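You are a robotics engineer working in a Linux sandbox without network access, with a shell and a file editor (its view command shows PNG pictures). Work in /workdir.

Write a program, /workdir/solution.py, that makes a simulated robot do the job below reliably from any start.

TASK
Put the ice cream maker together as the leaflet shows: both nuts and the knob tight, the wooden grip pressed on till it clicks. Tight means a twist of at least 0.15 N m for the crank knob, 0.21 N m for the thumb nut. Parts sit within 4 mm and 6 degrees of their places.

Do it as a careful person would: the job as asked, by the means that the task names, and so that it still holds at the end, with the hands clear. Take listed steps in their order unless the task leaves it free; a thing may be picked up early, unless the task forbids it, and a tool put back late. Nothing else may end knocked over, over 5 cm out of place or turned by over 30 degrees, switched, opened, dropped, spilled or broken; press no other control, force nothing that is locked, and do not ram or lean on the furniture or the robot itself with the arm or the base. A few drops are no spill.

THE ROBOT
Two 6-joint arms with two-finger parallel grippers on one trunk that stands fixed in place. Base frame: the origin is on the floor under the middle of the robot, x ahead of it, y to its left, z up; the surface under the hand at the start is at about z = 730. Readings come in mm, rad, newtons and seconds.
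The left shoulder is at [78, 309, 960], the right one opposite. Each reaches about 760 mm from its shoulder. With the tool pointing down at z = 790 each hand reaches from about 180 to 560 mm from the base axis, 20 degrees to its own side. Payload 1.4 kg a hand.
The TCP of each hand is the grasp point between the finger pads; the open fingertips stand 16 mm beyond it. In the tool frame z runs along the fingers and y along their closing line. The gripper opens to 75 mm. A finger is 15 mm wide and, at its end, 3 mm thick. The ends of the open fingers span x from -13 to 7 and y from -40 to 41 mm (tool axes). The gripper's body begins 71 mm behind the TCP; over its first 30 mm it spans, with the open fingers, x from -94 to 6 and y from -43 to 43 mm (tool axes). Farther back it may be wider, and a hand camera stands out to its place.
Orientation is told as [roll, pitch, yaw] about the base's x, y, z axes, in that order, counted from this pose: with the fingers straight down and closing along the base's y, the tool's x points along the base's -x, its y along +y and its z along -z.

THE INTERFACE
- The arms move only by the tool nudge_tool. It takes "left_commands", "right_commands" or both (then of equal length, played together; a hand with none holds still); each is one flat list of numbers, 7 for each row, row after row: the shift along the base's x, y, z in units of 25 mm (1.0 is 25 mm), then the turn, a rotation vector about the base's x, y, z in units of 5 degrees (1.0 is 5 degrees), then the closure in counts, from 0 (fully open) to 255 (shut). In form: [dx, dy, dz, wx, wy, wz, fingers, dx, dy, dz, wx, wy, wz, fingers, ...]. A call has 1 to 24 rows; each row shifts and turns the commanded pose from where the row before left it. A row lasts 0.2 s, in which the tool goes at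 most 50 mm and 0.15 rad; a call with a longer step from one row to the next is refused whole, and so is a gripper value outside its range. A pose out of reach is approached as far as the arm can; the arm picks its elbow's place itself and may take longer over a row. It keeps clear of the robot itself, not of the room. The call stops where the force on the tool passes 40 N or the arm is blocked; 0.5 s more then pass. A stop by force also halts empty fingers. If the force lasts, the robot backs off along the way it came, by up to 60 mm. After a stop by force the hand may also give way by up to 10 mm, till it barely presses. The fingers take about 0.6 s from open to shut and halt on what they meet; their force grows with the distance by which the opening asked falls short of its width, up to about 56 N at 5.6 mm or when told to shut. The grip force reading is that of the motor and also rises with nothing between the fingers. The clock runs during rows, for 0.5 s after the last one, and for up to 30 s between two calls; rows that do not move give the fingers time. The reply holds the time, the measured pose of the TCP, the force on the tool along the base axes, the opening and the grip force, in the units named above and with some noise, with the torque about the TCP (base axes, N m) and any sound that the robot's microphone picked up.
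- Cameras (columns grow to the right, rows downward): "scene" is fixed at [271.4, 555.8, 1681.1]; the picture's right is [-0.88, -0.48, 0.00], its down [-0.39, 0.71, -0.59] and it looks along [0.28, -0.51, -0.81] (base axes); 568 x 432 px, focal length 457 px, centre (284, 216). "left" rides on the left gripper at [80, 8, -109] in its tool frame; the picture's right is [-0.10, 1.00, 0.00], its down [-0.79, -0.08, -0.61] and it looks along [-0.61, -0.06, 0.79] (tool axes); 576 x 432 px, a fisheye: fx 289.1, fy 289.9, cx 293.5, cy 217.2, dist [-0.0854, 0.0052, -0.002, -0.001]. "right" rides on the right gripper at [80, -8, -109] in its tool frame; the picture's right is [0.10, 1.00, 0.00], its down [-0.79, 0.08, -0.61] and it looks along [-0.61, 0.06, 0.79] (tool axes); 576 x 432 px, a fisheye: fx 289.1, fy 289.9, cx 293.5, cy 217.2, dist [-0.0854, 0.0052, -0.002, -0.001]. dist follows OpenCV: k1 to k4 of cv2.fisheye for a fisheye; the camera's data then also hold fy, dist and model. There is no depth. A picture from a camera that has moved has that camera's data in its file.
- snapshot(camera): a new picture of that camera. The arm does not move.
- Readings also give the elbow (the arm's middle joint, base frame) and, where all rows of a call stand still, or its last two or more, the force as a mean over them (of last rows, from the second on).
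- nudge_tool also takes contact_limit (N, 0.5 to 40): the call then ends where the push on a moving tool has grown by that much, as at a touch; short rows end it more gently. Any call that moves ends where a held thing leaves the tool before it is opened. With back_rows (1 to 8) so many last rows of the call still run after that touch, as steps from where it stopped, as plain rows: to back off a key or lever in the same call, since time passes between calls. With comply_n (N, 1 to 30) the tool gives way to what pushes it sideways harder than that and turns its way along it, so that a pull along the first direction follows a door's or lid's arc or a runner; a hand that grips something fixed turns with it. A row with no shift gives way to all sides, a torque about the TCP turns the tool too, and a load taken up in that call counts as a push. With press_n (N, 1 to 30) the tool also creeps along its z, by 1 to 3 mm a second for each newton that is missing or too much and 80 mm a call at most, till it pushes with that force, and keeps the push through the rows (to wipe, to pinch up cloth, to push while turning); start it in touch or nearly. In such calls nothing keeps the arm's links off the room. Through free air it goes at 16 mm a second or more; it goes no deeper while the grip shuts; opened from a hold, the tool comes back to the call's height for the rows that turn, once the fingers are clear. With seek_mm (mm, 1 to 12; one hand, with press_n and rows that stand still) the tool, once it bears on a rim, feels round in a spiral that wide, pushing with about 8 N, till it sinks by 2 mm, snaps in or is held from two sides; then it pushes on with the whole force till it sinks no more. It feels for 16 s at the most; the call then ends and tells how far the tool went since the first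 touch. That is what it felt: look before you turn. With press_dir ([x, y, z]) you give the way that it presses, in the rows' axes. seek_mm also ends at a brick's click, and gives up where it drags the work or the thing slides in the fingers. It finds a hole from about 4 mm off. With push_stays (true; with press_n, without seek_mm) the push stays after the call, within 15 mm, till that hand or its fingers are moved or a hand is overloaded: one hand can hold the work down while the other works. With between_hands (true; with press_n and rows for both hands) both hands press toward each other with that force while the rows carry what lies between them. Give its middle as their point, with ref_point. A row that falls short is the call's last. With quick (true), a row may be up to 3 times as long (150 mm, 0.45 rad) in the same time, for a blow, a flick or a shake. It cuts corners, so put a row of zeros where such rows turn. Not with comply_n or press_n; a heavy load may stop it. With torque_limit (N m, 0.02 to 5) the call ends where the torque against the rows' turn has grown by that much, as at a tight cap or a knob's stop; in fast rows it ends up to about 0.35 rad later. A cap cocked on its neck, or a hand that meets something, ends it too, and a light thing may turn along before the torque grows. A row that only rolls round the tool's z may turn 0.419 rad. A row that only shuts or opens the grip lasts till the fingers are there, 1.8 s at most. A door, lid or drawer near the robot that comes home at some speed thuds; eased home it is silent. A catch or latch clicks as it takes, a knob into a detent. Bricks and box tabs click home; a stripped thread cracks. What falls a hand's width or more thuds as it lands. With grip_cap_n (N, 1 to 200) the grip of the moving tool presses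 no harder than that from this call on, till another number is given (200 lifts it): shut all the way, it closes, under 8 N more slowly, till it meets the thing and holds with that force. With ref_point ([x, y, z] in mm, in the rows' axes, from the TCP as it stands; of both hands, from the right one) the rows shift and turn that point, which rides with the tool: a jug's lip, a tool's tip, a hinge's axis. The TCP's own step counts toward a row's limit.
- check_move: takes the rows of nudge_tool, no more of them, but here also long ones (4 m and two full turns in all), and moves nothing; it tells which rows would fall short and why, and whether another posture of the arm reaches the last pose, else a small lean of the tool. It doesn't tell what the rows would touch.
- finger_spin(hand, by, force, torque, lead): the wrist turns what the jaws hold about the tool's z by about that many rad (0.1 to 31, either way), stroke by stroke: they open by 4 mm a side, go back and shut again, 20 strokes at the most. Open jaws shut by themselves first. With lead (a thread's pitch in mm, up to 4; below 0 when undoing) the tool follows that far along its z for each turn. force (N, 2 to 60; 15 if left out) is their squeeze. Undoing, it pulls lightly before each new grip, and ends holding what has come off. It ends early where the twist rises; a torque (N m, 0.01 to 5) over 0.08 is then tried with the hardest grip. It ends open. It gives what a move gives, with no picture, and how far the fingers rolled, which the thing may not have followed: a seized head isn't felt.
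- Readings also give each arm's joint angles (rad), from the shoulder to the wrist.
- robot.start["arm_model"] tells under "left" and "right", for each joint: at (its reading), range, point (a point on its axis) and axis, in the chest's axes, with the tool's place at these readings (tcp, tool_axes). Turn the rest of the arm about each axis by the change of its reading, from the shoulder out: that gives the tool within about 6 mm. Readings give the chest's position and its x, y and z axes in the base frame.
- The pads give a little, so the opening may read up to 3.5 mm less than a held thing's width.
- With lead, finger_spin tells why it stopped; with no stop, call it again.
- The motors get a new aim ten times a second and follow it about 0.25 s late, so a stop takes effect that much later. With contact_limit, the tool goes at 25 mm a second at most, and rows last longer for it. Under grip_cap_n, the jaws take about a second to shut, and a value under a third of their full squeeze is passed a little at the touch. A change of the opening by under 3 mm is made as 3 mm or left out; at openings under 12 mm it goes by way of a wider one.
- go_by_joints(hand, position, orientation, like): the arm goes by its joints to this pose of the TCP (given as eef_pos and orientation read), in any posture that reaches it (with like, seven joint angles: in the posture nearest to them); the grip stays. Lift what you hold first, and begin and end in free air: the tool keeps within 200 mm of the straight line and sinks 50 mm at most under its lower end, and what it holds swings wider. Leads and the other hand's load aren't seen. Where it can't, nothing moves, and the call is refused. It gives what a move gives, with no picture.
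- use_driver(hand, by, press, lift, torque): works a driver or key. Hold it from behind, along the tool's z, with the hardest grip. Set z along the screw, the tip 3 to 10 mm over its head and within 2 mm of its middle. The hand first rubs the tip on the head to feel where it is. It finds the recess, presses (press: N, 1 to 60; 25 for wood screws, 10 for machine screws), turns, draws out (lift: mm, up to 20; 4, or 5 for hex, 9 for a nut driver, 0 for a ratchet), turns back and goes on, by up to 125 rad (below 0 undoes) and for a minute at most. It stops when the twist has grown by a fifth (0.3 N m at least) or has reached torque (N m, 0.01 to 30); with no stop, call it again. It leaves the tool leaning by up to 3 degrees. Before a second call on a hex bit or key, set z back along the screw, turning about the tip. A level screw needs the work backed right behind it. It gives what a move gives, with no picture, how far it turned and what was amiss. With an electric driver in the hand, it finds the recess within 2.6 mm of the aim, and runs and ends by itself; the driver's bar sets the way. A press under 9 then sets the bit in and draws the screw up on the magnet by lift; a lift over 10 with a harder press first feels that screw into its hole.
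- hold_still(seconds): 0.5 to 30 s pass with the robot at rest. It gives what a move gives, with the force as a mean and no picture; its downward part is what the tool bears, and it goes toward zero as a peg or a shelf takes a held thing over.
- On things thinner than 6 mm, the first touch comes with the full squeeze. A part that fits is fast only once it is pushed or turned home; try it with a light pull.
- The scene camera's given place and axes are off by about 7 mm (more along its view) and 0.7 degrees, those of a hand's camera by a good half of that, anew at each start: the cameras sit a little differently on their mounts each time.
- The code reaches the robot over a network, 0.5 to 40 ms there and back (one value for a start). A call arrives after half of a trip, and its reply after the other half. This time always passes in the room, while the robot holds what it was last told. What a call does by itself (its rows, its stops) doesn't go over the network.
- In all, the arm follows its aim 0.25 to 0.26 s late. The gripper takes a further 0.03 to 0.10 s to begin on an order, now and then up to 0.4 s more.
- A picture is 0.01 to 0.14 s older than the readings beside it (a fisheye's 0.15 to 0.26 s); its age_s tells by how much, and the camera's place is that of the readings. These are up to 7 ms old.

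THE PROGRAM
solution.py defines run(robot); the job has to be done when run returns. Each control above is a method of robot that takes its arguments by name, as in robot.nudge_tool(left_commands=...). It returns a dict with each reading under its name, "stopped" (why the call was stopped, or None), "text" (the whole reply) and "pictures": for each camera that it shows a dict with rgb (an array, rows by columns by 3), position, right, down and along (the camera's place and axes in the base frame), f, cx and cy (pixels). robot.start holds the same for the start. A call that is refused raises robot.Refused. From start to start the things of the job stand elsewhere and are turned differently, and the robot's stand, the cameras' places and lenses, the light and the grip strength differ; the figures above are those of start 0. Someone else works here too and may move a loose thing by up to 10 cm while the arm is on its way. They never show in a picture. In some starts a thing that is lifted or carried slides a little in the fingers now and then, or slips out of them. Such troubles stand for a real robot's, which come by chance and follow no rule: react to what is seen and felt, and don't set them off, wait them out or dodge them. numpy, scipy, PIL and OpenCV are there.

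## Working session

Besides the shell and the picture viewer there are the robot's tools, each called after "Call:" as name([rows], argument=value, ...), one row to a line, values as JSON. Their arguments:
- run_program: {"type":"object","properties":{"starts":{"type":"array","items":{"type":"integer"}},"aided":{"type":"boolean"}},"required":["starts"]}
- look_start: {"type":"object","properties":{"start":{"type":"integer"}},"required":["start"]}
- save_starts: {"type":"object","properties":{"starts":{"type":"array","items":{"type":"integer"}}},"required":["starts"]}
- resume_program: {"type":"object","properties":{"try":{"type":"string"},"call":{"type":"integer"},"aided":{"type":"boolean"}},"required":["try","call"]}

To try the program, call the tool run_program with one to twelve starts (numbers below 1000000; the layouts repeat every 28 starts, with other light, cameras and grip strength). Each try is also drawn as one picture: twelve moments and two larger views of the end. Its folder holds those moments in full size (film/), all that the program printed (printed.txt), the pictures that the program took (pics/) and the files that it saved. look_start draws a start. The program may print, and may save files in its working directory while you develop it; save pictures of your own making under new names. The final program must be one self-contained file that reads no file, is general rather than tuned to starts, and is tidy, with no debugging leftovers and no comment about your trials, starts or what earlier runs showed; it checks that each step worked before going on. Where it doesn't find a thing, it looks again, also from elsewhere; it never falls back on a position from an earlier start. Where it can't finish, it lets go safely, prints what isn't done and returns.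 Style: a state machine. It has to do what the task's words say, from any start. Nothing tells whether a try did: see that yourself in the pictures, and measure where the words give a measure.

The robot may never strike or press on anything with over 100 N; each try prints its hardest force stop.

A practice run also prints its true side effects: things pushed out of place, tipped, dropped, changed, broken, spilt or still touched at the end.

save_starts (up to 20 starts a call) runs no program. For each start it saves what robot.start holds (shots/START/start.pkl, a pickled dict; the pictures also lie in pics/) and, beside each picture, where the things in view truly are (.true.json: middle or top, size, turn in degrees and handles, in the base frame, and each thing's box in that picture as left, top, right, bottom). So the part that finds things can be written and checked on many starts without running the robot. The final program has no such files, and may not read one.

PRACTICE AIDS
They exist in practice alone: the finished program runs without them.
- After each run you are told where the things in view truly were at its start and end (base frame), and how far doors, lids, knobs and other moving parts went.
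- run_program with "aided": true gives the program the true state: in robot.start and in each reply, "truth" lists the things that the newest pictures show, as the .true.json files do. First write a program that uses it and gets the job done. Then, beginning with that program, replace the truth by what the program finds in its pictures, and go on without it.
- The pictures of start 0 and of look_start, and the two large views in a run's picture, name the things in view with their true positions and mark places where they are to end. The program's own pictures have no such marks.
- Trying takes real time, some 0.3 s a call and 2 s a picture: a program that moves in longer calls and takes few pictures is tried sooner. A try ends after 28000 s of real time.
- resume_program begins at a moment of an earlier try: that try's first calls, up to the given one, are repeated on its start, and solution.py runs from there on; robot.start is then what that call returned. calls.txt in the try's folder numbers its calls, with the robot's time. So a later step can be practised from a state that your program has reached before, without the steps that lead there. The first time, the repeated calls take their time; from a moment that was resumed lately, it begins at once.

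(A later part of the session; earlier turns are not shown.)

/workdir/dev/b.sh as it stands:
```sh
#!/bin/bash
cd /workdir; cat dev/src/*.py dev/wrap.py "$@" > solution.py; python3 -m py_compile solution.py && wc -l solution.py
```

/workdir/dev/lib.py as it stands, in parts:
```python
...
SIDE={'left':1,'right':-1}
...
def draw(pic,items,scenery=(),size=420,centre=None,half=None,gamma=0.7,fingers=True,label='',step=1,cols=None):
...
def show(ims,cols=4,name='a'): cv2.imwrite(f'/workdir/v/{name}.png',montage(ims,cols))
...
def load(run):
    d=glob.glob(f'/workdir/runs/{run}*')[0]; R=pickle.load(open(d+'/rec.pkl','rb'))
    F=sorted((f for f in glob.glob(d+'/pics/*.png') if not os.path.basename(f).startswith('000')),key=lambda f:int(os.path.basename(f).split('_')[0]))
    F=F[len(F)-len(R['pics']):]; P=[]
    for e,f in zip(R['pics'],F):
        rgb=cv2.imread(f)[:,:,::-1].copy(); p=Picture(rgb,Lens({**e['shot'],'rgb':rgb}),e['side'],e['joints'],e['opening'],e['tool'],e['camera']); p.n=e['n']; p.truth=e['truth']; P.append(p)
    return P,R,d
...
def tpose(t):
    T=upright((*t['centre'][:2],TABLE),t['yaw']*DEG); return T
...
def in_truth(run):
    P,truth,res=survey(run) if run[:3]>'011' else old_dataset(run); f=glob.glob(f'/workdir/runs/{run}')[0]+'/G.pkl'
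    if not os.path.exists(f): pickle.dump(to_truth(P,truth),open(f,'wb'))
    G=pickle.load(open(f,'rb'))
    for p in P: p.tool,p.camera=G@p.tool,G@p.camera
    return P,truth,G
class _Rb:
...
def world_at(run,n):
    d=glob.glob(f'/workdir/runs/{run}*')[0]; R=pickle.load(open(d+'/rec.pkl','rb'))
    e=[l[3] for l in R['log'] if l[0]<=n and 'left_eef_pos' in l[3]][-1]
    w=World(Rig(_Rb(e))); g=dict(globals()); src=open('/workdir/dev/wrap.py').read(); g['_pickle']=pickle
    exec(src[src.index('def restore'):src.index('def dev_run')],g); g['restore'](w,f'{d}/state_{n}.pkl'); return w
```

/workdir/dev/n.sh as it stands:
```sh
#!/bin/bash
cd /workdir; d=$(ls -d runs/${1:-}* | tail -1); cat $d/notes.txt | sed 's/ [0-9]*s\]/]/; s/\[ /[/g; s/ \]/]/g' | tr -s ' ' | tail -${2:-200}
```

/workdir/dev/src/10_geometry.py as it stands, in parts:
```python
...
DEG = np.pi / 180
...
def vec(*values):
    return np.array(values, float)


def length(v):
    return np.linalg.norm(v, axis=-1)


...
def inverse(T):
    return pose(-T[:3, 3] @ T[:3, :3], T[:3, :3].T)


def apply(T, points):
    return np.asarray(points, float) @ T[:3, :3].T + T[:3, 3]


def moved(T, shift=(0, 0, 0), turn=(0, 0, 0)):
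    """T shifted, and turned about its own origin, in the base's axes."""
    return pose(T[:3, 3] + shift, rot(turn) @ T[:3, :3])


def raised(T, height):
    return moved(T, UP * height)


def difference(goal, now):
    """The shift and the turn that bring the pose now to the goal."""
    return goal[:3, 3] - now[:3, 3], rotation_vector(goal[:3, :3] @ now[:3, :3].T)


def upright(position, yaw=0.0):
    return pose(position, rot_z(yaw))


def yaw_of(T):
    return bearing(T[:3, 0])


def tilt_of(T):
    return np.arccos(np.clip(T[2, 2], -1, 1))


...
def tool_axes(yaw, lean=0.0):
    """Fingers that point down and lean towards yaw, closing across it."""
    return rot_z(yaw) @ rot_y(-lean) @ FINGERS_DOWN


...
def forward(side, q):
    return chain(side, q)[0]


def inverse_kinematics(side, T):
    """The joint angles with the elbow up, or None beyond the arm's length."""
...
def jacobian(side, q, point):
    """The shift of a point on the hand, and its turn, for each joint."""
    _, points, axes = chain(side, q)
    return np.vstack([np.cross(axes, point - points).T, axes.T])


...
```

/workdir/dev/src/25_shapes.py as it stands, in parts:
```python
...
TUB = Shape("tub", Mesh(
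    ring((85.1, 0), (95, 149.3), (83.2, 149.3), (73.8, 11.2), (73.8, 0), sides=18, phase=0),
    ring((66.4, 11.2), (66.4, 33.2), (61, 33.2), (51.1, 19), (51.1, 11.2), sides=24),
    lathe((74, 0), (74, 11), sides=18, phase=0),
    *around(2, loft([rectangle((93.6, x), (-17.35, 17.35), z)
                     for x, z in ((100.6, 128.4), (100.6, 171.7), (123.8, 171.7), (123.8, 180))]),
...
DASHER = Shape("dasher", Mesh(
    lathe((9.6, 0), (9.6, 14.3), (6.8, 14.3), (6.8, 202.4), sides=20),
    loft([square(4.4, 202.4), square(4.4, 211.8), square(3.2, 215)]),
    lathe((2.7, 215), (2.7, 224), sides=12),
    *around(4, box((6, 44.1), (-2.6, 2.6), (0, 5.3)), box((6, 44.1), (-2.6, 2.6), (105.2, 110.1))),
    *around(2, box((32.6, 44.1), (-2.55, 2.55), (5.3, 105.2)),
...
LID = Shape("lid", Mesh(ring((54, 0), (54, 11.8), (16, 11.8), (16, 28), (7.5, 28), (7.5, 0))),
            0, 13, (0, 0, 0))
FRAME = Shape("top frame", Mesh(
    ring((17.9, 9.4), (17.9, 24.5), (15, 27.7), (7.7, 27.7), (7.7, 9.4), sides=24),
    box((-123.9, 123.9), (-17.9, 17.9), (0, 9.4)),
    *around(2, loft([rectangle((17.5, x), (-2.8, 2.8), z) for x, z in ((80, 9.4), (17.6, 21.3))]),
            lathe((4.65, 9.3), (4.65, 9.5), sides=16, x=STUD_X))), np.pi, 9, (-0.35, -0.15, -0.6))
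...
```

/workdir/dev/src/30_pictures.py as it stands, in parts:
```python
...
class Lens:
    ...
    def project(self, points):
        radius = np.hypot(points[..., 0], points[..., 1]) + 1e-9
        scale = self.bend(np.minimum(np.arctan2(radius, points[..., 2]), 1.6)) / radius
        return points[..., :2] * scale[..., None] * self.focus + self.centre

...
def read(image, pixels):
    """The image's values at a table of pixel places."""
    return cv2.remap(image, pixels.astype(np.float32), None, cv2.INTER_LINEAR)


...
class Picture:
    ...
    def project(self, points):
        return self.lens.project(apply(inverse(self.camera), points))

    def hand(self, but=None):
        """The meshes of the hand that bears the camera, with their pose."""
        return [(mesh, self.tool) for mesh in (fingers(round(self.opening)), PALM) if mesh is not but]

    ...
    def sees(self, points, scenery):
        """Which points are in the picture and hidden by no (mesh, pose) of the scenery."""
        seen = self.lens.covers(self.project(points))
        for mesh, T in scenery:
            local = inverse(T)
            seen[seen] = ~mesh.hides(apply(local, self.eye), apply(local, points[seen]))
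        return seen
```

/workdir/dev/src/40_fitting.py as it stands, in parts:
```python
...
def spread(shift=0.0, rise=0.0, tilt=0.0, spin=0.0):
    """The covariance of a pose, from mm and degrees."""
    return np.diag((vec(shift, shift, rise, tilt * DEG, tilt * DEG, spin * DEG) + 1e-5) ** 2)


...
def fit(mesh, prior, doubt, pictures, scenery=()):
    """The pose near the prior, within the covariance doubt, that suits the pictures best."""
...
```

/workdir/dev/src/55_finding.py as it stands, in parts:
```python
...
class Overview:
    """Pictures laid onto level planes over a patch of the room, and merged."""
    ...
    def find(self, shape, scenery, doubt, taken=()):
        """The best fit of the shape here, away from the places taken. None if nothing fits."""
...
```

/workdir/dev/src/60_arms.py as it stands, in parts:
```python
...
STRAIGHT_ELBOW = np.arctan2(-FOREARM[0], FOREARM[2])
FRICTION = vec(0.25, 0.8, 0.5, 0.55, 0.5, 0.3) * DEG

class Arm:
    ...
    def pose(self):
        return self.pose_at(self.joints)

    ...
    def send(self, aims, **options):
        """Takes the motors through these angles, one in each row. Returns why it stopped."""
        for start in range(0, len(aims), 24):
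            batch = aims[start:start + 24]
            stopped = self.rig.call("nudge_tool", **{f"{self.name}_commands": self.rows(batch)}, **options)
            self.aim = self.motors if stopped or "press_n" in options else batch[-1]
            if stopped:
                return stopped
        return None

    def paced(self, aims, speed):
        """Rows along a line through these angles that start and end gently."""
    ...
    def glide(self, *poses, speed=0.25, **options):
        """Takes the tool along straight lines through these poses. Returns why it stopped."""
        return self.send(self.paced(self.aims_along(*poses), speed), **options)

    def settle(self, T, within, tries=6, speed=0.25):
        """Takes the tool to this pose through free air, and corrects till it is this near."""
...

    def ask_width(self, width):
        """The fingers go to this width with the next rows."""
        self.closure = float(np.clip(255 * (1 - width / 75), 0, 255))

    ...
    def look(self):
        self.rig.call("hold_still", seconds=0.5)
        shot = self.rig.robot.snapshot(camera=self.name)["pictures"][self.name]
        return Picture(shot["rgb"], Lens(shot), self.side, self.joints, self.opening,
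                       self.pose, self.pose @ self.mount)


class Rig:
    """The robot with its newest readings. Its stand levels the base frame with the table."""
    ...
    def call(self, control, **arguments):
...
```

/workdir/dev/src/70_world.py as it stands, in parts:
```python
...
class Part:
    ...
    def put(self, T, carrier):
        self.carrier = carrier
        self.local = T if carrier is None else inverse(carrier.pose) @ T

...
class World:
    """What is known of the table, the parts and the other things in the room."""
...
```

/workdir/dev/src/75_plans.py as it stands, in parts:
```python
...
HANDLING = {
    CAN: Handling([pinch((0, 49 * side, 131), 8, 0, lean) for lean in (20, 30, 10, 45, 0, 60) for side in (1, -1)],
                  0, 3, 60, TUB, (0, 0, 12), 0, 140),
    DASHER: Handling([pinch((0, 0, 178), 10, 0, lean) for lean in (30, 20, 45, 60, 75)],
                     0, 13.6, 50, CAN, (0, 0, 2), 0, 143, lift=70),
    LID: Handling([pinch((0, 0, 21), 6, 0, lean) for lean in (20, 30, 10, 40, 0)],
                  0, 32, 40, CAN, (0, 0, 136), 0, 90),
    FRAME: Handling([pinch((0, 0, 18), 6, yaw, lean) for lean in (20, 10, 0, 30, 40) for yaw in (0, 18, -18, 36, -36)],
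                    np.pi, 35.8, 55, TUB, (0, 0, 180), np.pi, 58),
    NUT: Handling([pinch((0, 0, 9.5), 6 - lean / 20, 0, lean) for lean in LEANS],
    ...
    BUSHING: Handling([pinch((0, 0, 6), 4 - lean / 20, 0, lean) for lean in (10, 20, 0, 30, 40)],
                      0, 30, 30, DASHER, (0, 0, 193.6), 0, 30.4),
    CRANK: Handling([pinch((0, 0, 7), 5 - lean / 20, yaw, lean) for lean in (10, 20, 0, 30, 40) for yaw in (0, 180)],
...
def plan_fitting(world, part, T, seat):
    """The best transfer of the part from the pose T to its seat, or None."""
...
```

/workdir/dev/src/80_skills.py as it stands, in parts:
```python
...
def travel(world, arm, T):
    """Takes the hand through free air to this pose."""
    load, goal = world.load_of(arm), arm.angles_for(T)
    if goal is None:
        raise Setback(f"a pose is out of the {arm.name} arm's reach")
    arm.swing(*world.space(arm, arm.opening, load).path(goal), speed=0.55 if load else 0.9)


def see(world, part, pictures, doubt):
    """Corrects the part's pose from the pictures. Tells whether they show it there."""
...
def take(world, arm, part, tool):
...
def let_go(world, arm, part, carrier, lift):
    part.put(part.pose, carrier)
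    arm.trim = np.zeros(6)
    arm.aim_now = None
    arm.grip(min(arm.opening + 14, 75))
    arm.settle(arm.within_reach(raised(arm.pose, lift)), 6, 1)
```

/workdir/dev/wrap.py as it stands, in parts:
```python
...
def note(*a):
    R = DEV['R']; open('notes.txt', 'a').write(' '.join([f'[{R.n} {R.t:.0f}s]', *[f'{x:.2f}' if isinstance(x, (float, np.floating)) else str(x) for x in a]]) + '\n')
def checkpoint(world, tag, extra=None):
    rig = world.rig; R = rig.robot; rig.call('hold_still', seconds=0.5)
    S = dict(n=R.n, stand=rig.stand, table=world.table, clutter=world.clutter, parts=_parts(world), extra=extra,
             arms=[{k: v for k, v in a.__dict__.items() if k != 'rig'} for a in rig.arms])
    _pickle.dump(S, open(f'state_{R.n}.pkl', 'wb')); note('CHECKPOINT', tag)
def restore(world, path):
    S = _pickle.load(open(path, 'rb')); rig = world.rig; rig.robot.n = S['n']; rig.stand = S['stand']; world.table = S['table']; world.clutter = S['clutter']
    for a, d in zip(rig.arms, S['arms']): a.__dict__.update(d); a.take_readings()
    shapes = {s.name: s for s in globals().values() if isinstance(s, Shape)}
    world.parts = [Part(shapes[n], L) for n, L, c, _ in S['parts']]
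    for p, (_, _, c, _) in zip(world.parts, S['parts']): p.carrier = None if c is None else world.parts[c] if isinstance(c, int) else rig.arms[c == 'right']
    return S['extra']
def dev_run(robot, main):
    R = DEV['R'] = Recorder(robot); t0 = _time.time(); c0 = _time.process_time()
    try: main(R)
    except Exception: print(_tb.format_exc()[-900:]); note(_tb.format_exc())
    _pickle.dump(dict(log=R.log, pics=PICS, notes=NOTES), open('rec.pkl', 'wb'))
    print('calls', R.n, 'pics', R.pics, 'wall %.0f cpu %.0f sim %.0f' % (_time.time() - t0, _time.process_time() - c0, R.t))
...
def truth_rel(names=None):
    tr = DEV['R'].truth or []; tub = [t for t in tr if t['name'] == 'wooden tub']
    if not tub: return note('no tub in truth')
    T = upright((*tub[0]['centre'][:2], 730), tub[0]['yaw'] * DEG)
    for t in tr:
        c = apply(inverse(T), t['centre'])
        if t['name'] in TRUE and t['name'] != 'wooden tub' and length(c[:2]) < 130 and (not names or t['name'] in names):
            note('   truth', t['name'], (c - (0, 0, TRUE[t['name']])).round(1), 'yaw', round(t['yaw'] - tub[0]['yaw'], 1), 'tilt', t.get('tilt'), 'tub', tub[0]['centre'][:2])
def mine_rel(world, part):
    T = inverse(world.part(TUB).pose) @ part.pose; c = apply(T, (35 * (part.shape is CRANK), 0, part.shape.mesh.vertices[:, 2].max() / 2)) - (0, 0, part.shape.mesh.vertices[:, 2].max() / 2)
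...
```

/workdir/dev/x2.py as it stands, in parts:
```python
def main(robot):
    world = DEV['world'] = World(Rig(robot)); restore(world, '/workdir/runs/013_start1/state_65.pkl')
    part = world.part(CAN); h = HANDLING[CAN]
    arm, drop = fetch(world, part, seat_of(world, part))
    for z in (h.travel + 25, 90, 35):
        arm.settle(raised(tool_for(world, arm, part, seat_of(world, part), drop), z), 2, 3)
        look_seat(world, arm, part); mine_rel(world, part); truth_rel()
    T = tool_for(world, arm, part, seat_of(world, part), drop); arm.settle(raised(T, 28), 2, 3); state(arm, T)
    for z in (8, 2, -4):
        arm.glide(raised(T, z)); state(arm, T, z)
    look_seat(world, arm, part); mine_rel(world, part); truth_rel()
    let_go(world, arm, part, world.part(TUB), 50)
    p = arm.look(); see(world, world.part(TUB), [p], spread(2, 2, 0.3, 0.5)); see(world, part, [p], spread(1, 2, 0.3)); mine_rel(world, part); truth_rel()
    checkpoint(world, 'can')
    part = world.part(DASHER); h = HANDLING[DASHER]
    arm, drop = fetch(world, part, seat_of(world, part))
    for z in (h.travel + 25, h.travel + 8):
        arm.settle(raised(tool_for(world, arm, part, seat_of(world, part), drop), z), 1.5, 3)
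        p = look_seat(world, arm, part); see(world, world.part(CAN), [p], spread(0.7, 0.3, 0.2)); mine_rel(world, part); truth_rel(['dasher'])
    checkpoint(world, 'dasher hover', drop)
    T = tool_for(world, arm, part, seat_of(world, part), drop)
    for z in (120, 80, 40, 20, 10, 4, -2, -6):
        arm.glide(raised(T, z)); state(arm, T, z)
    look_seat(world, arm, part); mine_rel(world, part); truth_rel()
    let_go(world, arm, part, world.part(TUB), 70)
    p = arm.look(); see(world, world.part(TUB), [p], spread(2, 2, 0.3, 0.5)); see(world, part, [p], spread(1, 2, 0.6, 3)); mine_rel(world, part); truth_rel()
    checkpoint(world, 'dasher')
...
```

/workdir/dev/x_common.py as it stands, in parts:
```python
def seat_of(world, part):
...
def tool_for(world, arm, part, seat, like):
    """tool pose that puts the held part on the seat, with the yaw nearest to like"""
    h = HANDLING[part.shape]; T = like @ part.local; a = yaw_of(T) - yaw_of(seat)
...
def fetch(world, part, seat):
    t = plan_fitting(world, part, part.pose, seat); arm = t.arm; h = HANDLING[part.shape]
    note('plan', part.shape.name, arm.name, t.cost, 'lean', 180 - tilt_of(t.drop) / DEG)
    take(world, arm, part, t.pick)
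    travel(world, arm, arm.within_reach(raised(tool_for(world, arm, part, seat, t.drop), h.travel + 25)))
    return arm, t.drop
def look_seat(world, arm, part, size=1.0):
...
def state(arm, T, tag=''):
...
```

```bash
cd /workdir/dev; cat >> lib.py <<'E'
SH={s.name:s for s in list(globals().values()) if isinstance(s,Shape)}
def pic_at(run,n):
    P,R,d=load(run); k=[i for i,p in enumerate(P) if p.n>=n][0]; p=P[k]; p.e=R['pics'][k]; return p
def shot(run,n,names=None,over=True,**kw):
    """picture n with the fits made in it (or the believed poses of the named parts)"""
    p=pic_at(run,n); F={f[0]:f[2] for f in p.e['fits']}
    items=[(SH[a].mesh,T) for a,T in F.items() if not names or a in names]+[(SH[a].mesh,T) for a,_,_,T in p.e['parts'] if names and a in names and a not in F]
    if 'at' in kw:
        nm,pt=kw.pop('at'); T=F.get(nm,[T for a,_,_,T in p.e['parts'] if a==nm][0]); kw['centre']=p.project(apply(T,pt))
    return draw(p,items if over else [],label=f'{n}',**kw)
E
cat > t.py <<'E'
from lib import *
P,R,d=load('006_start4') if 0 else (None,0,0)
ims=[shot('017',n,over=o,centre=vec(288,216),half=220,size=480) for n,o in ((99,1),(134,1),(138,1))]
C=[]
for run in ['007_start1','007_start5','007_start10','007_start25','006_start4']:
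    Ps,truth,G=in_truth(run)
    for t in truth:
        if t['name']!='cream can': continue
        T=tpose(t)
        for p in Ps:
            e=p.eye-T[:3,3]
            if length(e[:2])/e[2]<0.27 and p.sees(apply(T,[[0,0,5]]),p.hand())[0]: C.append((length(e),p,T))
C.sort(key=lambda c:c[0]); print([round(c[0]) for c in C])
for _,p,T in C[:3]: ims.append(draw(p,[],centre=p.project(apply(T,(0,0,5))),half=45,size=480,gamma=0.45))
show(ims,3)
E
python3 t.py
```

```text
[297, 306, 307, 309, 309, 314, 315, 315, 315, 321, 324, 341, 414]
```

View /workdir/v/a.png

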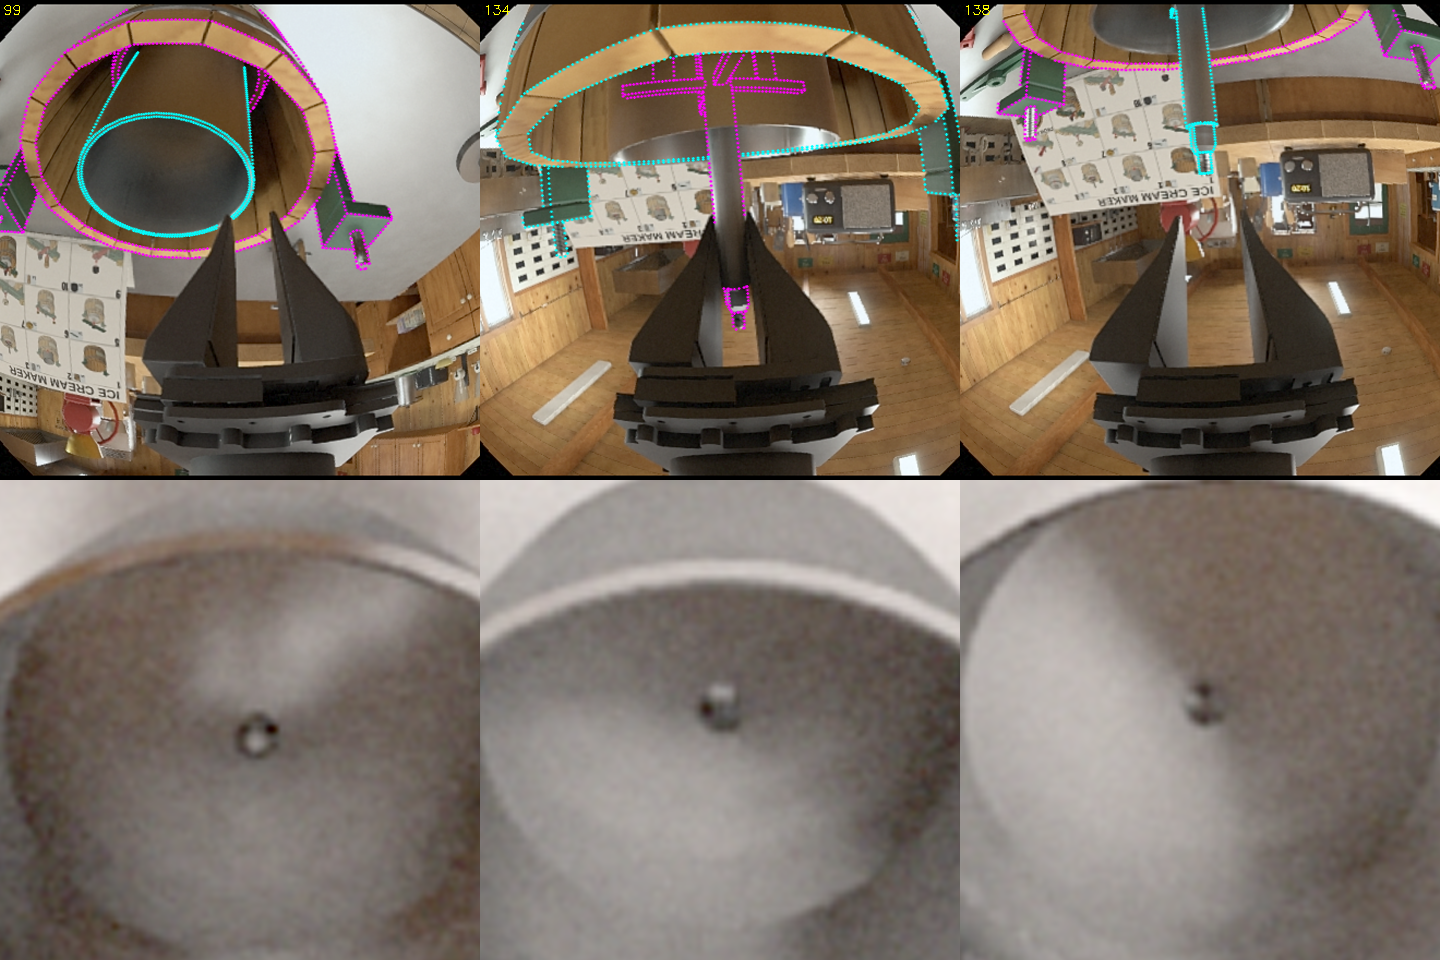

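```bash
cd /workdir/dev; cat >> lib.py <<'E'
def replay(run,side='left',aim0=None):
    """motor angles, aims (by summing the rows), wrench for each call"""
    d=glob.glob(f'/workdir/runs/{run}*')[0]; R=pickle.load(open(d+'/rec.pkl','rb')); out=[]; s=SIDE[side]; C=None if aim0 is None else forward(s,aim0)
    for n,name,kw,e in R['log']:
        if 'left_eef_pos' not in e: continue
        a=Rig(_Rb(e)).arms[side=='right']
        if name=='nudge_tool' and side+'_commands' in kw and C is not None:
            for r in np.reshape(kw[side+'_commands'],(-1,7)): C=moved(C,r[:3]*25,r[3:6]*5*DEG)
        if C is None or e['stopped'] or 'press_n' in kw: C=forward(s,a.motors)
        out.append((n,name,a.motors,inverse_kinematics(s,C),np.r_[a.force,a.torque],e))
    return out
E
cat > t.py <<'E'
from lib import *
w=world_at('013_start1',65); L=replay('015','left',w.rig.arms[0].aim)+replay('017','left',w.rig.arms[0].aim)
X=[];Y=[]
for n,name,q,aim,W,e in L:
    J=jacobian(1,q,forward(1,q)[:3,3]); J[:3]/=1000; X.append(aim-q); Y.append(J.T@W)
X,Y=np.array(X)/DEG,np.array(Y)
for j in range(6):
    A=np.c_[X[:,j],np.ones(len(X))]; c=np.linalg.lstsq(A,Y[:,j],rcond=None)[0]; print(j+1,'Nm/deg %.3f off %.2f resid %.3f'%(*c,(Y[:,j]-A@c).std()),'lag sd %.2f'%X[:,j].std(),'tau sd %.2f'%Y[:,j].std())
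for k,l in enumerate(L):
    if k>68 and l[0] in (90,91,92,93,94,128,129,130,131,132,133): print(l[0],X[k],Y[k],l[4][:3])
print(L[-8][5]['text'])
E
python3 t.py
```

```text
1 Nm/deg -0.257 off -0.02 resid 0.212 lag sd 0.16 tau sd 0.22
2 Nm/deg -0.360 off -0.02 resid 0.479 lag sd 0.74 tau sd 0.55
3 Nm/deg -0.867 off 0.04 resid 0.446 lag sd 0.57 tau sd 0.66
4 Nm/deg -0.052 off -0.07 resid 0.372 lag sd 1.00 tau sd 0.38
5 Nm/deg -0.041 off 0.02 resid 0.099 lag sd 0.38 tau sd 0.10
6 Nm/deg -0.056 off -0.00 resid 0.033 lag sd 0.21 tau sd 0.03
90 [-0.15 -0.33  0.14 -1.62 -0.73  0.12] [ 0.19  0.47  0.22 -0.08 -0.05  0.02] [ 0.8 -0.7 -1.5]
91 [-0.   -0.11  0.12 -1.84 -0.67  0.23] [ 0.    0.7   0.88  0.35  0.09 -0.04] [-0.9  0.  -1.9]
92 [ 0.06 -0.08  0.01 -1.52 -0.83  0.3 ] [-0.03  0.21 -0.23 -0.26  0.09  0.01] [ 1.6 -0.1 -0.8]
93 [-0.01  0.42  0.42 -2.36 -0.74  0.4 ] [ 0.02 -0.94 -0.77  0.09  0.08 -0.03] [-0.2 -0.1  3.8]
94 [-0.01  0.42  0.43 -2.36 -0.74  0.4 ] [-0.01 -1.09 -0.95  0.07  0.1  -0.07] [0.  0.1 4.4]
128 [-0.06  0.03  0.24 -3.48 -0.21  0.11] [-0.43  0.09  0.03  0.01  0.22 -0.1 ] [ 0.6  1.3 -0.2]
129 [-0.13 -0.16 -0.04 -2.74 -0.36  0.01] [ 0.11  0.45  0.32  0.14 -0.06  0.02] [ 0.9 -0.5 -1.3]
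130 [-0.13  0.05  0.12 -3.14 -0.35  0.03] [-0.27  0.2   0.19  0.05  0.14 -0.07] [ 0.5  0.8 -0.8]
131 [-0.13  0.47  0.36 -3.08 -0.29  0.08] [ 0.12 -0.54 -0.03  0.28 -0.06  0.02] [-3.1  0.2  3.1]
132 [-0.    0.83  0.49 -2.64 -0.11  0.16] [-0.21 -1.09 -0.78 -0.12  0.1  -0.06] [-2.6  1.2  4.6]
133 [-0.    0.83  0.49 -2.64 -0.11  0.16] [-0.18 -0.48  0.26  0.4   0.08 -0.07] [-3.7  1.4  2.9]
time: 171.8
left_eef_pos: [388.4, 238.6, 924.8]
left_orientation: [0.068, -0.998, -0.276]
left_ft_force: [0.5, 0.8, -0.8]
left_torque: [0.02, -0.04, -0.02]
left_gripper_width: 13.3
left_gripper_force: 50.7
left_joint angles: [0.188, -0.339, 0.0, 2.634, -0.154, 1.567, -0.047]
left_elbow: [-6.0, 313.0, 1209.1]
right_eef_pos: [237.3, -451.1, 1049.3]
right_orientation: [-0.011, -0.432, -0.693]
right_ft_force: [0.8, -0.4, -0.2]
right_torque: [0.01, 0.05, 0.01]
right_gripper_width: 75.0
right_gripper_force: 0.1
right_joint angles: [-0.7, -0.34, 0.0, 1.841, 1.208, 1.58, -0.005]
right_elbow: [7.9, -256.0, 1209.0]
left joints allow a turn about the tool's z of: [2.094, -2.094]
chest position: [0.0, -0.2, 959.9]
chest axes: [[1.0, 0.0, 0.0], [0.0, 1.0, 0.0], [0.0, 0.0, 1.0]]
```

```bash
cd /workdir/dev; cat > x2.py <<'E'
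K = vec(80, 80, 80, 10, 10, 10)
def main(robot):
    world = DEV['world'] = World(Rig(robot)); restore(world, '/workdir/runs/013_start1/state_65.pkl'); a = world.rig.arms[1]; X = []; Y = []
    for G in [pose((400, -330, 746), tool_axes(0)), pose((420, -380, 747), tool_axes(0.6, 0.45))]:
        a.ask_width(5); travel(world, a, raised(G, 50)); a.settle(raised(G, 8), 1.5); a.glide(raised(G, -3)); T0 = a.pose; q0 = a.motors; aim0 = q0 + a.trim
        J = jacobian(-1, q0, forward(-1, q0)[:3, 3]); J[:3] /= 1000
        for F in [(0, 0, -3), (0, 0, -6), (0, 0, -10), (0, 0, -15), (0, 0, -22), (3, 0, -22), (-3, 0, -22), (0, 3, -22), (0, -3, -22), (0, 0, -10), (0, 0, -2)]:
            a.send(a.paced([aim0 + J[:3].T @ F / K], 0.3) + [aim0 + J[:3].T @ F / K] * 4)
            Jn = jacobian(-1, a.motors, forward(-1, a.motors)[:3, 3]); Jn[:3] /= 1000
            X.append(a.aim - a.motors); Y.append(-Jn.T @ np.r_[a.force, a.torque]); s, t = difference(a.pose, T0); note(F, a.force.round(1), 'moved', s.round(1), (t / DEG).round(1))
        a.settle(raised(G, 20), 2)
        a.settle(raised(G, 3), 1.5); T0 = a.pose
        for F in (3, 10):
            a.send([a.aim] * 10, press_n=F, press_dir=[0, 0, -1]); s, t = difference(a.pose, T0); note('press_n', F, a.force.round(1), 'moved', s.round(1), (t / DEG).round(1))
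            a.rig.call('hold_still', seconds=1); s, t = difference(a.pose, T0); note('  after', a.force.round(1), 'moved', s.round(1))
        a.settle(raised(G, 40), 3)
    X, Y = np.array(X), np.array(Y)
    for j in range(6):
        A = np.c_[X[:, j], np.ones(len(X))]; c = np.linalg.lstsq(A, Y[:, j], rcond=None)[0]; note(j + 1, 'Nm/rad %.1f off %.2f resid %.3f' % (*c, (Y[:, j] - A @ c).std()), 'tau sd %.2f' % Y[:, j].std())
def run(robot): dev_run(robot, main)
E
./b.sh dev/x_common.py dev/x2.py
```

```text
1449 solution.py
```

Call:
resume_program(try="013_start1", call=65, aided=true)

```text
start 1: the program ran to its end; ended at 185 s after 50 calls; force stops 0; side effects: none; picture: runs/018_start1/film.png
truly, at the start (base frame, mm): wooden tub middle [386.0, 239.0, 830.0], turned -88.0 degrees; cream can middle [428.0, 446.0, 802.0], turned 165.0 degrees; dasher middle [706.0, 438.0, 842.0], turned -7.0 degrees; can lid middle [394.0, 655.0, 744.0], turned -6.0 degrees; top frame middle [541.0, -122.0, 744.0], turned 87.0 degrees; white bushing middle [368.0, -225.0, 734.0], turned -146.0 degrees; crank middle [403.0, -30.0, 748.0], turned 123.0 degrees; thumb nut middle [631.0, 299.0, 737.0], turned 93.0 degrees; thumb nut middle [330.0, -37.0, 737.0], turned -127.0 degrees; crank knob middle [331.0, -170.0, 739.0], turned -72.0 degrees; wooden grip middle [474.0, -43.0, 742.0], turned -89.0 degrees
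truly, at the end (base frame, mm): wooden tub middle [386.0, 239.0, 830.0], turned -88.0 degrees; cream can middle [428.0, 446.0, 802.0], turned 165.0 degrees; dasher middle [706.0, 438.0, 842.0], turned -7.0 degrees; can lid middle [394.0, 655.0, 744.0], turned -6.0 degrees; top frame middle [541.0, -122.0, 744.0], turned 87.0 degrees; white bushing middle [368.0, -225.0, 734.0], turned -146.0 degrees; crank middle [403.0, -30.0, 748.0], turned 123.0 degrees; thumb nut middle [631.0, 299.0, 737.0], turned 93.0 degrees; thumb nut middle [330.0, -37.0, 737.0], turned -127.0 degrees; crank knob middle [331.0, -170.0, 739.0], turned -72.0 degrees; wooden grip middle [474.0, -43.0, 742.0], turned -89.0 degrees
calls 115 pics 0 wall 68 cpu 1 sim 185
```

```bash
/workdir/dev/n.sh
```

```text
[69] (0, 0, -3) [1.1 -0.6 4.1] moved [0.1 -0.2 0.3] [-0. -0. -0.]
[70] (0, 0, -6) [-0.2 0.4 5.3] moved [-0. -0.1 -0.1] [0. 0. -0.]
[71] (0, 0, -10) [0. 0.9 9.6] moved [-0. -1.2 -0.7] [0.1 0. -0.2]
[72] (0, 0, -15) [-0.1 0.4 13.1] moved [-0.2 -0.9 -1.3] [-0. 0. -0.1]
[73] (0, 0, -22) [0.9 -0.1 19.7] moved [-0.2 -0.5 -2.2] [-0.1 0.1 -0.]
[74] (3, 0, -22) [-2.3 -0.3 20.8] moved [0.7 0.3 -1.9] [-0. -0.1 0.1]
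[75] (-3, 0, -22) [4.1 0.6 20.8] moved [-2. -1.6 -2.5] [-0.2 0.4 -0.2]
[76] (0, 3, -22) [-0.6 -2.7 19.5] moved [-0.5 -0.2 -2.] [0.1 0. 0.]
[77] (0, -3, -22) [1.6 2.1 20.8] moved [-0.1 -2.4 -2.1] [-0.4 -0. -0.1]
[78] (0, 0, -10) [-1.8 0. 10.] moved [-0. -0.9 -0.8] [-0.1 -0. -0.1]
[79] (0, 0, -2) [1.1 0.2 1.8] moved [0.2 -0.7 0.4] [-0.2 -0.1 -0.]
[84] press_n 3 [-1.4 0.1 5.4] moved [-0.3 0. -1.5] [-0. 0.1 0.]
[85] after [0. -0.5 5.9] moved [-0.3 0. -1.5]
[86] press_n 10 [-2.4 0.1 11.3] moved [-0.4 -0.1 -2.3] [-0. 0.1 0.]
[87] after [-1.8 -0.4 10.7] moved [-0.4 -0.1 -2.3]
[95] (0, 0, -3) [-0.1 0.5 2.] moved [-4.2 -0.2 -4.3] [0.2 0.9 -0.1]
[96] (0, 0, -6) [0.1 0.3 -0.4] moved [-8.6 0. -9.1] [0. 2. -0.1]
[97] (0, 0, -10) [-1.2 -0.1 1.3] moved [-16.3 -2.7 -14.7] [-0.5 3.7 -0.5]
[98] (0, 0, -15) [0.1 -1.8 3.7] moved [-27.1 -3.2 -21.8] [-1.2 6. -0.6]
[99] (0, 0, -22) [0.2 -3.4 5.4] moved [-42.5 -7.5 -32.6] [-2.4 9.3 -1.4]
[100] (3, 0, -22) [-0.5 -3. 4.5] moved [-40. -8.7 -34.5] [-2.7 8.9 -1.1]
[101] (-3, 0, -22) [3.2 -4.1 4.3] moved [-52.2 -9.5 -36.7] [-2.7 11.5 -1.7]
[102] (0, 3, -22) [-0.5 -6.3 4.] moved [-51.6 -8. -36.4] [-2.5 11.4 -1.7]
[103] (0, -3, -22) [-1.7 -0.2 1.6] moved [-52. -11.8 -37.7] [-3.4 11.5 -1.5]
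[104] (0, 0, -10) [-0.7 -2.5 -0.2] moved [-40.2 -5.4 -29.6] [-1.2 9. -1.2]
[105] (0, 0, -2) [-0.7 0.2 -1.4] moved [-13.6 -2.5 -14.1] [-0.2 3.3 -0.4]
[108] press_n 3 [-2.1 -1.8 3.] moved [ 2.3 -0.4 -25.1] [-0.2 -0.4 0.1]
[109] after [-1.1 -1.8 3.4] moved [ 2.3 -0.2 -25.1]
[110] press_n 10 [-2.5 -2.6 4.6] moved [ 6.4 -8.1 -47.8] [-1.4 -1.1 -0.6]
[111] after [-2.3 -1. 5.1] moved [ 6.5 -8.2 -47.8]
[115] 1 Nm/rad 101.4 off 0.05 resid 0.258 tau sd 0.65
[115] 2 Nm/rad 44.4 off 2.47 resid 0.946 tau sd 2.59
[115] 3 Nm/rad 62.4 off 0.49 resid 0.531 tau sd 1.38
[115] 4 Nm/rad 5.0 off -0.22 resid 0.274 tau sd 0.48
[115] 5 Nm/rad 9.7 off 0.09 resid 0.071 tau sd 0.27
[115] 6 Nm/rad 8.3 off -0.03 resid 0.038 tau sd 0.07
```

```bash
cd /workdir/dev; python3 - <<'E'
s=open('src/60_arms.py').read()
s=s.replace("FRICTION = vec(","STIFFNESS = vec(80, 80, 80, 10, 10, 10) * 1000\nFRICTION = vec(")
s=s.replace('''    def ask_width(''','''    def give(self, force=(0, 0, 0), torque=(0, 0, 0), at=None):
        """How far the aim has to lead the motors for this force and torque (N mm) at a point."""
        point = apply(inverse(self.rig.stand), self.pose[:3, 3] if at is None else at)
        return jacobian(self.side, self.joints, point).T @ np.r_[force, torque] / STIFFNESS

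    def ask_width(''')
s=s.replace('''self.motors if stopped or "press_n" in options else''','''self.motors if stopped else''')
open('src/60_arms.py','w').write(s)
s=open('src/75_plans.py').read()
s=s.replace("CAN, (0, 0, 2), 0, 143","CAN, (0, 0, 4), 0, 141").replace("CAN, (0, 0, 136), 0, 90","CAN, (0, 0, 136), 0, 92").replace("(0, 0, 180), np.pi, 58","(0, 0, 180), np.pi, 60").replace("(0, 0, 193.6), 0, 30.4","(0, 0, 191.7), 0, 32.3")
open('src/75_plans.py','w').write(s)
E
cat >> x_common.py <<'E'
def set_in_tub(world, shape, z):
    p = world.part(shape); tub = world.part(TUB); p.put(upright(apply(tub.pose, (0, 0, z)), yaw_of(p.pose)), tub)
def see_shaft(world, p, size=1.0):
    d = world.part(DASHER); see(world, d, [p], size * size * spread(0.3, 0.3, 0.7, 2))
def shaft_seat(world, part):
    h = HANDLING[part.shape]; d = world.part(DASHER); S = seat_of(world, part); top = apply(d.pose, (0, 0, 215)); S[:2, 3] = top[:2]; return S
E
cat > x2.py <<'E'
def main(robot):
    world = DEV['world'] = World(Rig(robot)); restore(world, '/workdir/runs/017_start1/state_139.pkl'); set_in_tub(world, DASHER, 16)
    part = world.part(LID); h = HANDLING[LID]
    arm, drop = fetch(world, part, seat_of(world, part))
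    for z in (h.travel + 25, h.travel + 8):
        arm.settle(raised(tool_for(world, arm, part, shaft_seat(world, part), drop), z), 1.5, 3)
        p = look_seat(world, arm, part); see_shaft(world, p); mine_rel(world, part); mine_rel(world, world.part(DASHER)); truth_rel(['dasher', 'can lid'])
    checkpoint(world, 'lid hover', drop)
    T = tool_for(world, arm, part, shaft_seat(world, part), drop)
    for z in (80, 70, 60, 45, 25):
        arm.glide(raised(T, z)); state(arm, T, z)
    look_seat(world, arm, part); mine_rel(world, part); truth_rel()
    T = tool_for(world, arm, part, seat_of(world, part), drop); arm.settle(raised(T, 16), 1)
    for z in (10, 6, 2, -2, -6):
        arm.glide(raised(T, z)); state(arm, T, z)
    look_seat(world, arm, part); mine_rel(world, part); truth_rel()
    let_go(world, arm, part, world.part(TUB), 90)
    p = arm.look(); see(world, world.part(TUB), [p], spread(2, 2, 0.3, 0.5)); see(world, part, [p], spread(1, 2, 0.6)); mine_rel(world, part); truth_rel()
    checkpoint(world, 'lid')
    part = world.part(FRAME); h = HANDLING[FRAME]
    arm, drop = fetch(world, part, seat_of(world, part))
    for z in (h.travel + 25, h.travel + 8):
        arm.settle(raised(tool_for(world, arm, part, seat_of(world, part), drop), z), 1.5, 3)
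        p = look_seat(world, arm, part); see_shaft(world, p); mine_rel(world, part); mine_rel(world, world.part(DASHER)); truth_rel(['dasher', 'top frame'])
    checkpoint(world, 'frame hover', drop)
    T = tool_for(world, arm, part, seat_of(world, part), drop)
    for z in (50, 42, 34, 27):
        arm.glide(raised(T, z)); state(arm, T, z)
    look_seat(world, arm, part); mine_rel(world, part); truth_rel(['top frame'])
    T = tool_for(world, arm, part, seat_of(world, part), drop); arm.settle(raised(T, 25), 0.7); state(arm, T)
    checkpoint(world, 'frame over studs', drop)
    for z in (19, 15, 8, 2, -3):
        arm.glide(raised(T, z)); state(arm, T, z)
    look_seat(world, arm, part); mine_rel(world, part); truth_rel()
    checkpoint(world, 'frame down', drop)
def run(robot): dev_run(robot, main)
E
./b.sh dev/x_common.py dev/x2.py
```

```text
1477 solution.py
```

Call:
resume_program(try="017_start1", call=139, aided=true)

```text
start 1: the program ran to its end; ended at 195 s after 9 calls; force stops 0; side effects: none; picture: runs/019_start1/film.png
truly, at the start (base frame, mm): wooden tub middle [386.0, 239.0, 830.0], turned -88.0 degrees; cream can middle [428.0, 446.0, 802.0], turned 165.0 degrees; dasher middle [706.0, 438.0, 842.0], turned -7.0 degrees; can lid middle [394.0, 655.0, 744.0], turned -6.0 degrees; top frame middle [541.0, -122.0, 744.0], turned 87.0 degrees; white bushing middle [368.0, -225.0, 734.0], turned -146.0 degrees; crank middle [403.0, -30.0, 748.0], turned 123.0 degrees; thumb nut middle [631.0, 299.0, 737.0], turned 93.0 degrees; thumb nut middle [330.0, -37.0, 737.0], turned -127.0 degrees; crank knob middle [331.0, -170.0, 739.0], turned -72.0 degrees; wooden grip middle [474.0, -43.0, 742.0], turned -89.0 degrees
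truly, at the end (base frame, mm): wooden tub middle [386.0, 239.0, 831.0], turned -88.0 degrees; cream can middle [387.0, 239.0, 814.0], turned 152.0 degrees; dasher middle [388.0, 238.0, 858.0], turned -26.0 degrees; can lid middle [393.0, 665.0, 744.0], turned -3.0 degrees; top frame middle [541.0, -122.0, 744.0], turned 87.0 degrees; white bushing middle [368.0, -225.0, 734.0], turned -146.0 degrees; crank middle [403.0, -30.0, 748.0], turned 123.0 degrees; thumb nut middle [631.0, 299.0, 737.0], turned 93.0 degrees; thumb nut middle [330.0, -37.0, 737.0], turned -127.0 degrees; crank knob middle [331.0, -170.0, 739.0], turned -72.0 degrees; wooden grip middle [474.0, -43.0, 742.0], turned -89.0 degrees
truly, parts that move: radio volume knob turns from 0 (shut) to 270 (open) degrees: 0 at the start, 0 to 0 on the way, 0 at the end; radio tuning knob turns from 0 (shut) to 270 (open) degrees: 0 at the start, 0 to 0 on the way, 0 at the end
Traceback (most recent call last):
  File "solution.py", line 1398, in dev_run
    try: main(R)
         ~~~~^^^
  File "solution.py", line 1445, in main
    arm, drop = fetch(world, part, seat_of(world, part))
                ~~~~~^^^^^^^^^^^^^^^^^^^^^^^^^^^^^^^^^^^
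  File "solution.py", line 1428, in fetch
    take(world, arm, part, t.pick)
    ~~~~^^^^^^^^^^^^^^^^^^^^^^^^^^
  File "solution.py", line 1334, in take
    arm.settle(raised(tool, handling.lift), 4, 2)
    ~~~~~~~~~~^^^^^^^^^^^^^^^^^^^^^^^^^^^^^^^^^^^
  File "solution.py", line 948, in settle
    raise Setback(f"the {self.name} hand was stopped: {stopped}")
<run_path>.Setback: the left hand was stopped: stopped in row 8 (left hand): the held thing left the tool; the commanded pose is now the measured one

calls 148 pics 2 wall 14 cpu 1 sim 195
```

```bash
/workdir/dev/n.sh
```

```text
[139] plan lid left 1.41 lean 40.00
[142] see lid 0.75 433 [-0.7 1.2 3.4] [-0.1 -0. 0.]
[145] opening 30.70 off [-0.97 1.37 -0.47]
[147] see lid held 0.68 407 [-0.6 0. -0.] [-0.1 0.2 0.1]
[148] Traceback (most recent call last):
 File "solution.py", line 1398, in dev_run
 try: main(R)
 ~~~~^^^
 File "solution.py", line 1445, in main
 arm, drop = fetch(world, part, seat_of(world, part))
 ~~~~~^^^^^^^^^^^^^^^^^^^^^^^^^^^^^^^^^^^
 File "solution.py", line 1428, in fetch
 take(world, arm, part, t.pick)
 ~~~~^^^^^^^^^^^^^^^^^^^^^^^^^^
 File "solution.py", line 1334, in take
 arm.settle(raised(tool, handling.lift), 4, 2)
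 ~~~~~~~~~~^^^^^^^^^^^^^^^^^^^^^^^^^^^^^^^^^^^
 File "solution.py", line 948, in settle
 raise Setback(f"the {self.name} hand was stopped: {stopped}")
<run_path>.Setback: the left hand was stopped: stopped in row 8 (left hand): the held thing left the tool; the commanded pose is now the measured one
```

```bash
cd /workdir/dev; cat > t.py <<'E'
from lib import *
P,R,d=load('019')
for n,name,kw,e in R['log'][-5:]:
    if name!='snapshot': print(n,name,len(kw.get('left_commands',[]))//7,e['time'],e['left_eef_pos'],e['left_gripper_width'],e['left_gripper_force'],e['left_ft_force'])
print([l for l in e['text'].split('\n') if ':' not in l or 'stop' in l or 'ound' in l], [k for k in e if 'left' not in k and 'right' not in k])
F=sorted(glob.glob(d+'/film/*')); print(F[-3:])
show([shot('019',142,size=500),shot('019',147,size=500),cv2.resize(cv2.imread(F[-1]),(660,500))],3)
E
python3 t.py
```

```text
144 nudge_tool 6 189.4 [388.0, 651.4, 754.5] 59.8 0.1 [0.1, -0.2, 0.8]
145 nudge_tool 2 191.1 [389.0, 652.7, 755.5] 30.7 38.2 [-0.9, 0.0, 2.0]
146 hold_still 0 192.1 [389.0, 652.7, 755.5] 30.7 38.3 [0.0, -0.6, 3.0]
148 nudge_tool 8 194.9 [390.6, 651.9, 798.6] 0.0 38.3 [-1.4, -1.4, -0.6]
['stopped in row 8 (left hand): the held thing left the tool; the commanded pose is now the measured one'] ['stopped', 'text', 'time', 'chest position', 'chest axes', 'truth']
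['/workdir/runs/019_start1/film/09_163s.png', '/workdir/runs/019_start1/film/10_185s.png', '/workdir/runs/019_start1/film/11_195s.png']
```

View /workdir/v/a.png

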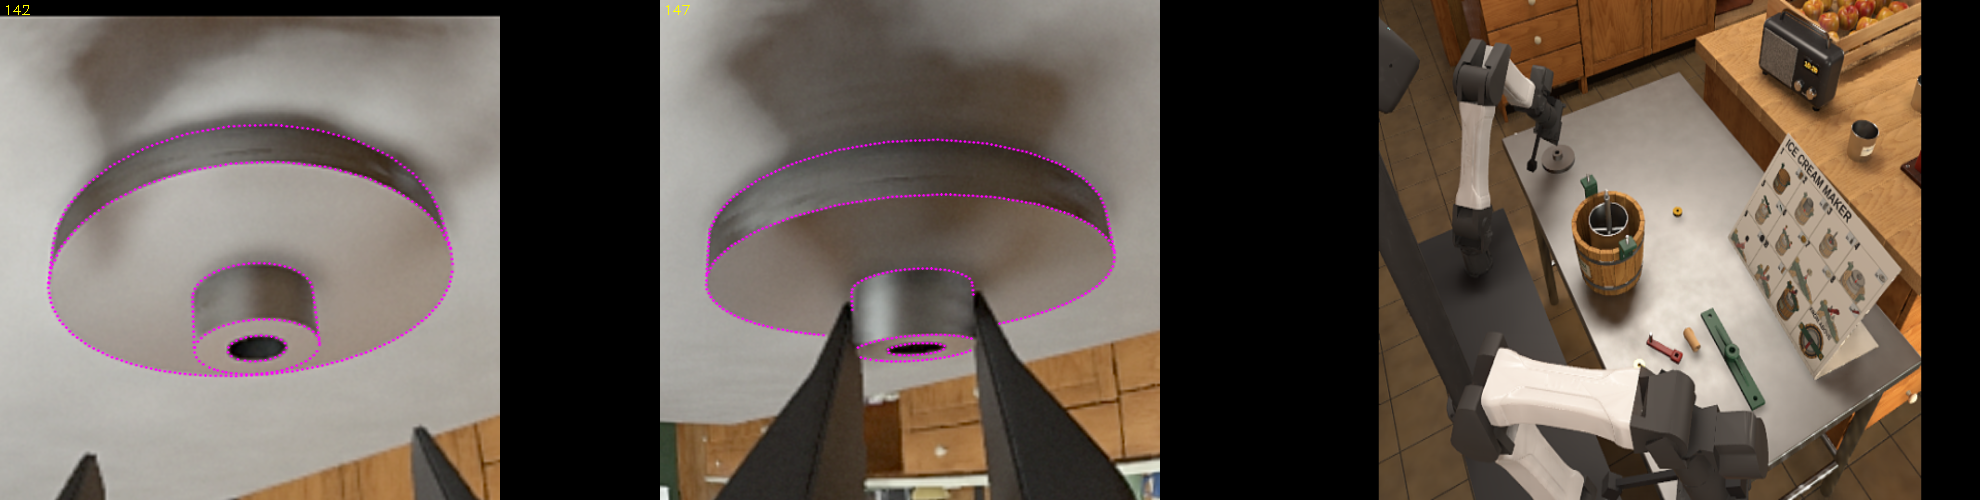

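```bash
cd /workdir/dev; python3 - <<'E'
s=open('x_common.py').read()
s=s.replace('''    t = plan_fitting(world, part, part.pose, seat); arm = t.arm; h = HANDLING[part.shape]
    note('plan', part.shape.name, arm.name, t.cost, 'lean', 180 - tilt_of(t.drop) / DEG)
    take(world, arm, part, t.pick)
''','''    for k in range(3):
        t = plan_fitting(world, part, part.pose, seat); arm = t.arm; h = HANDLING[part.shape]; T0 = part.pose
        note('plan', part.shape.name, arm.name, t.cost, 'lean', 180 - tilt_of(t.drop) / DEG)
        try: take(world, arm, part, t.pick); break
        except Setback as e:
            note('SETBACK', e); part.put(T0, None); arm.ask_width(75); arm.trim = np.zeros(6); arm.settle(raised(t.pick, 90), 5, 1)
            p = arm.look(); r = Overview([p], [], T0[:2, 3] - 130, T0[:2, 3] + 130).find(part.shape, [], spread(3, 2, 0.3, 4))
            if r is None: r = fit(part.shape.mesh, T0, spread(8, 2, 0.3, 4), [p]); note('no overview')
            part.put(r.pose, None)
''')
open('x_common.py','w').write(s)
E
./b.sh dev/x_common.py dev/x2.py
```

```text
1483 solution.py
```

Call:
resume_program(try="017_start1", call=139, aided=true)

```text
start 1: the program ran to its end; ended at 289 s after 90 calls; force stops 0; side effects: ice frame is still touched; picture: runs/020_start1/film.png
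truly, at the start (base frame, mm): wooden tub middle [386.0, 239.0, 830.0], turned -88.0 degrees; cream can middle [428.0, 446.0, 802.0], turned 165.0 degrees; dasher middle [706.0, 438.0, 842.0], turned -7.0 degrees; can lid middle [394.0, 655.0, 744.0], turned -6.0 degrees; top frame middle [541.0, -122.0, 744.0], turned 87.0 degrees; white bushing middle [368.0, -225.0, 734.0], turned -146.0 degrees; crank middle [403.0, -30.0, 748.0], turned 123.0 degrees; thumb nut middle [631.0, 299.0, 737.0], turned 93.0 degrees; thumb nut middle [330.0, -37.0, 737.0], turned -127.0 degrees; crank knob middle [331.0, -170.0, 739.0], turned -72.0 degrees; wooden grip middle [474.0, -43.0, 742.0], turned -89.0 degrees
truly, at the end (base frame, mm): wooden tub middle [386.0, 239.0, 830.0], turned -88.0 degrees; cream can middle [387.0, 239.0, 814.0], turned 152.0 degrees; dasher middle [388.0, 238.0, 858.0], turned -26.0 degrees; can lid middle [388.0, 239.0, 893.0], turned -47.0 degrees; top frame middle [387.0, 239.0, 925.0], turned 92.0 degrees; white bushing middle [368.0, -225.0, 734.0], turned -146.0 degrees; crank middle [403.0, -30.0, 748.0], turned 123.0 degrees; thumb nut middle [631.0, 299.0, 737.0], turned 93.0 degrees; thumb nut middle [330.0, -37.0, 737.0], turned -127.0 degrees; crank knob middle [331.0, -170.0, 739.0], turned -72.0 degrees; wooden grip middle [474.0, -43.0, 742.0], turned -89.0 degrees
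calls 229 pics 15 wall 149 cpu 3 sim 289
```

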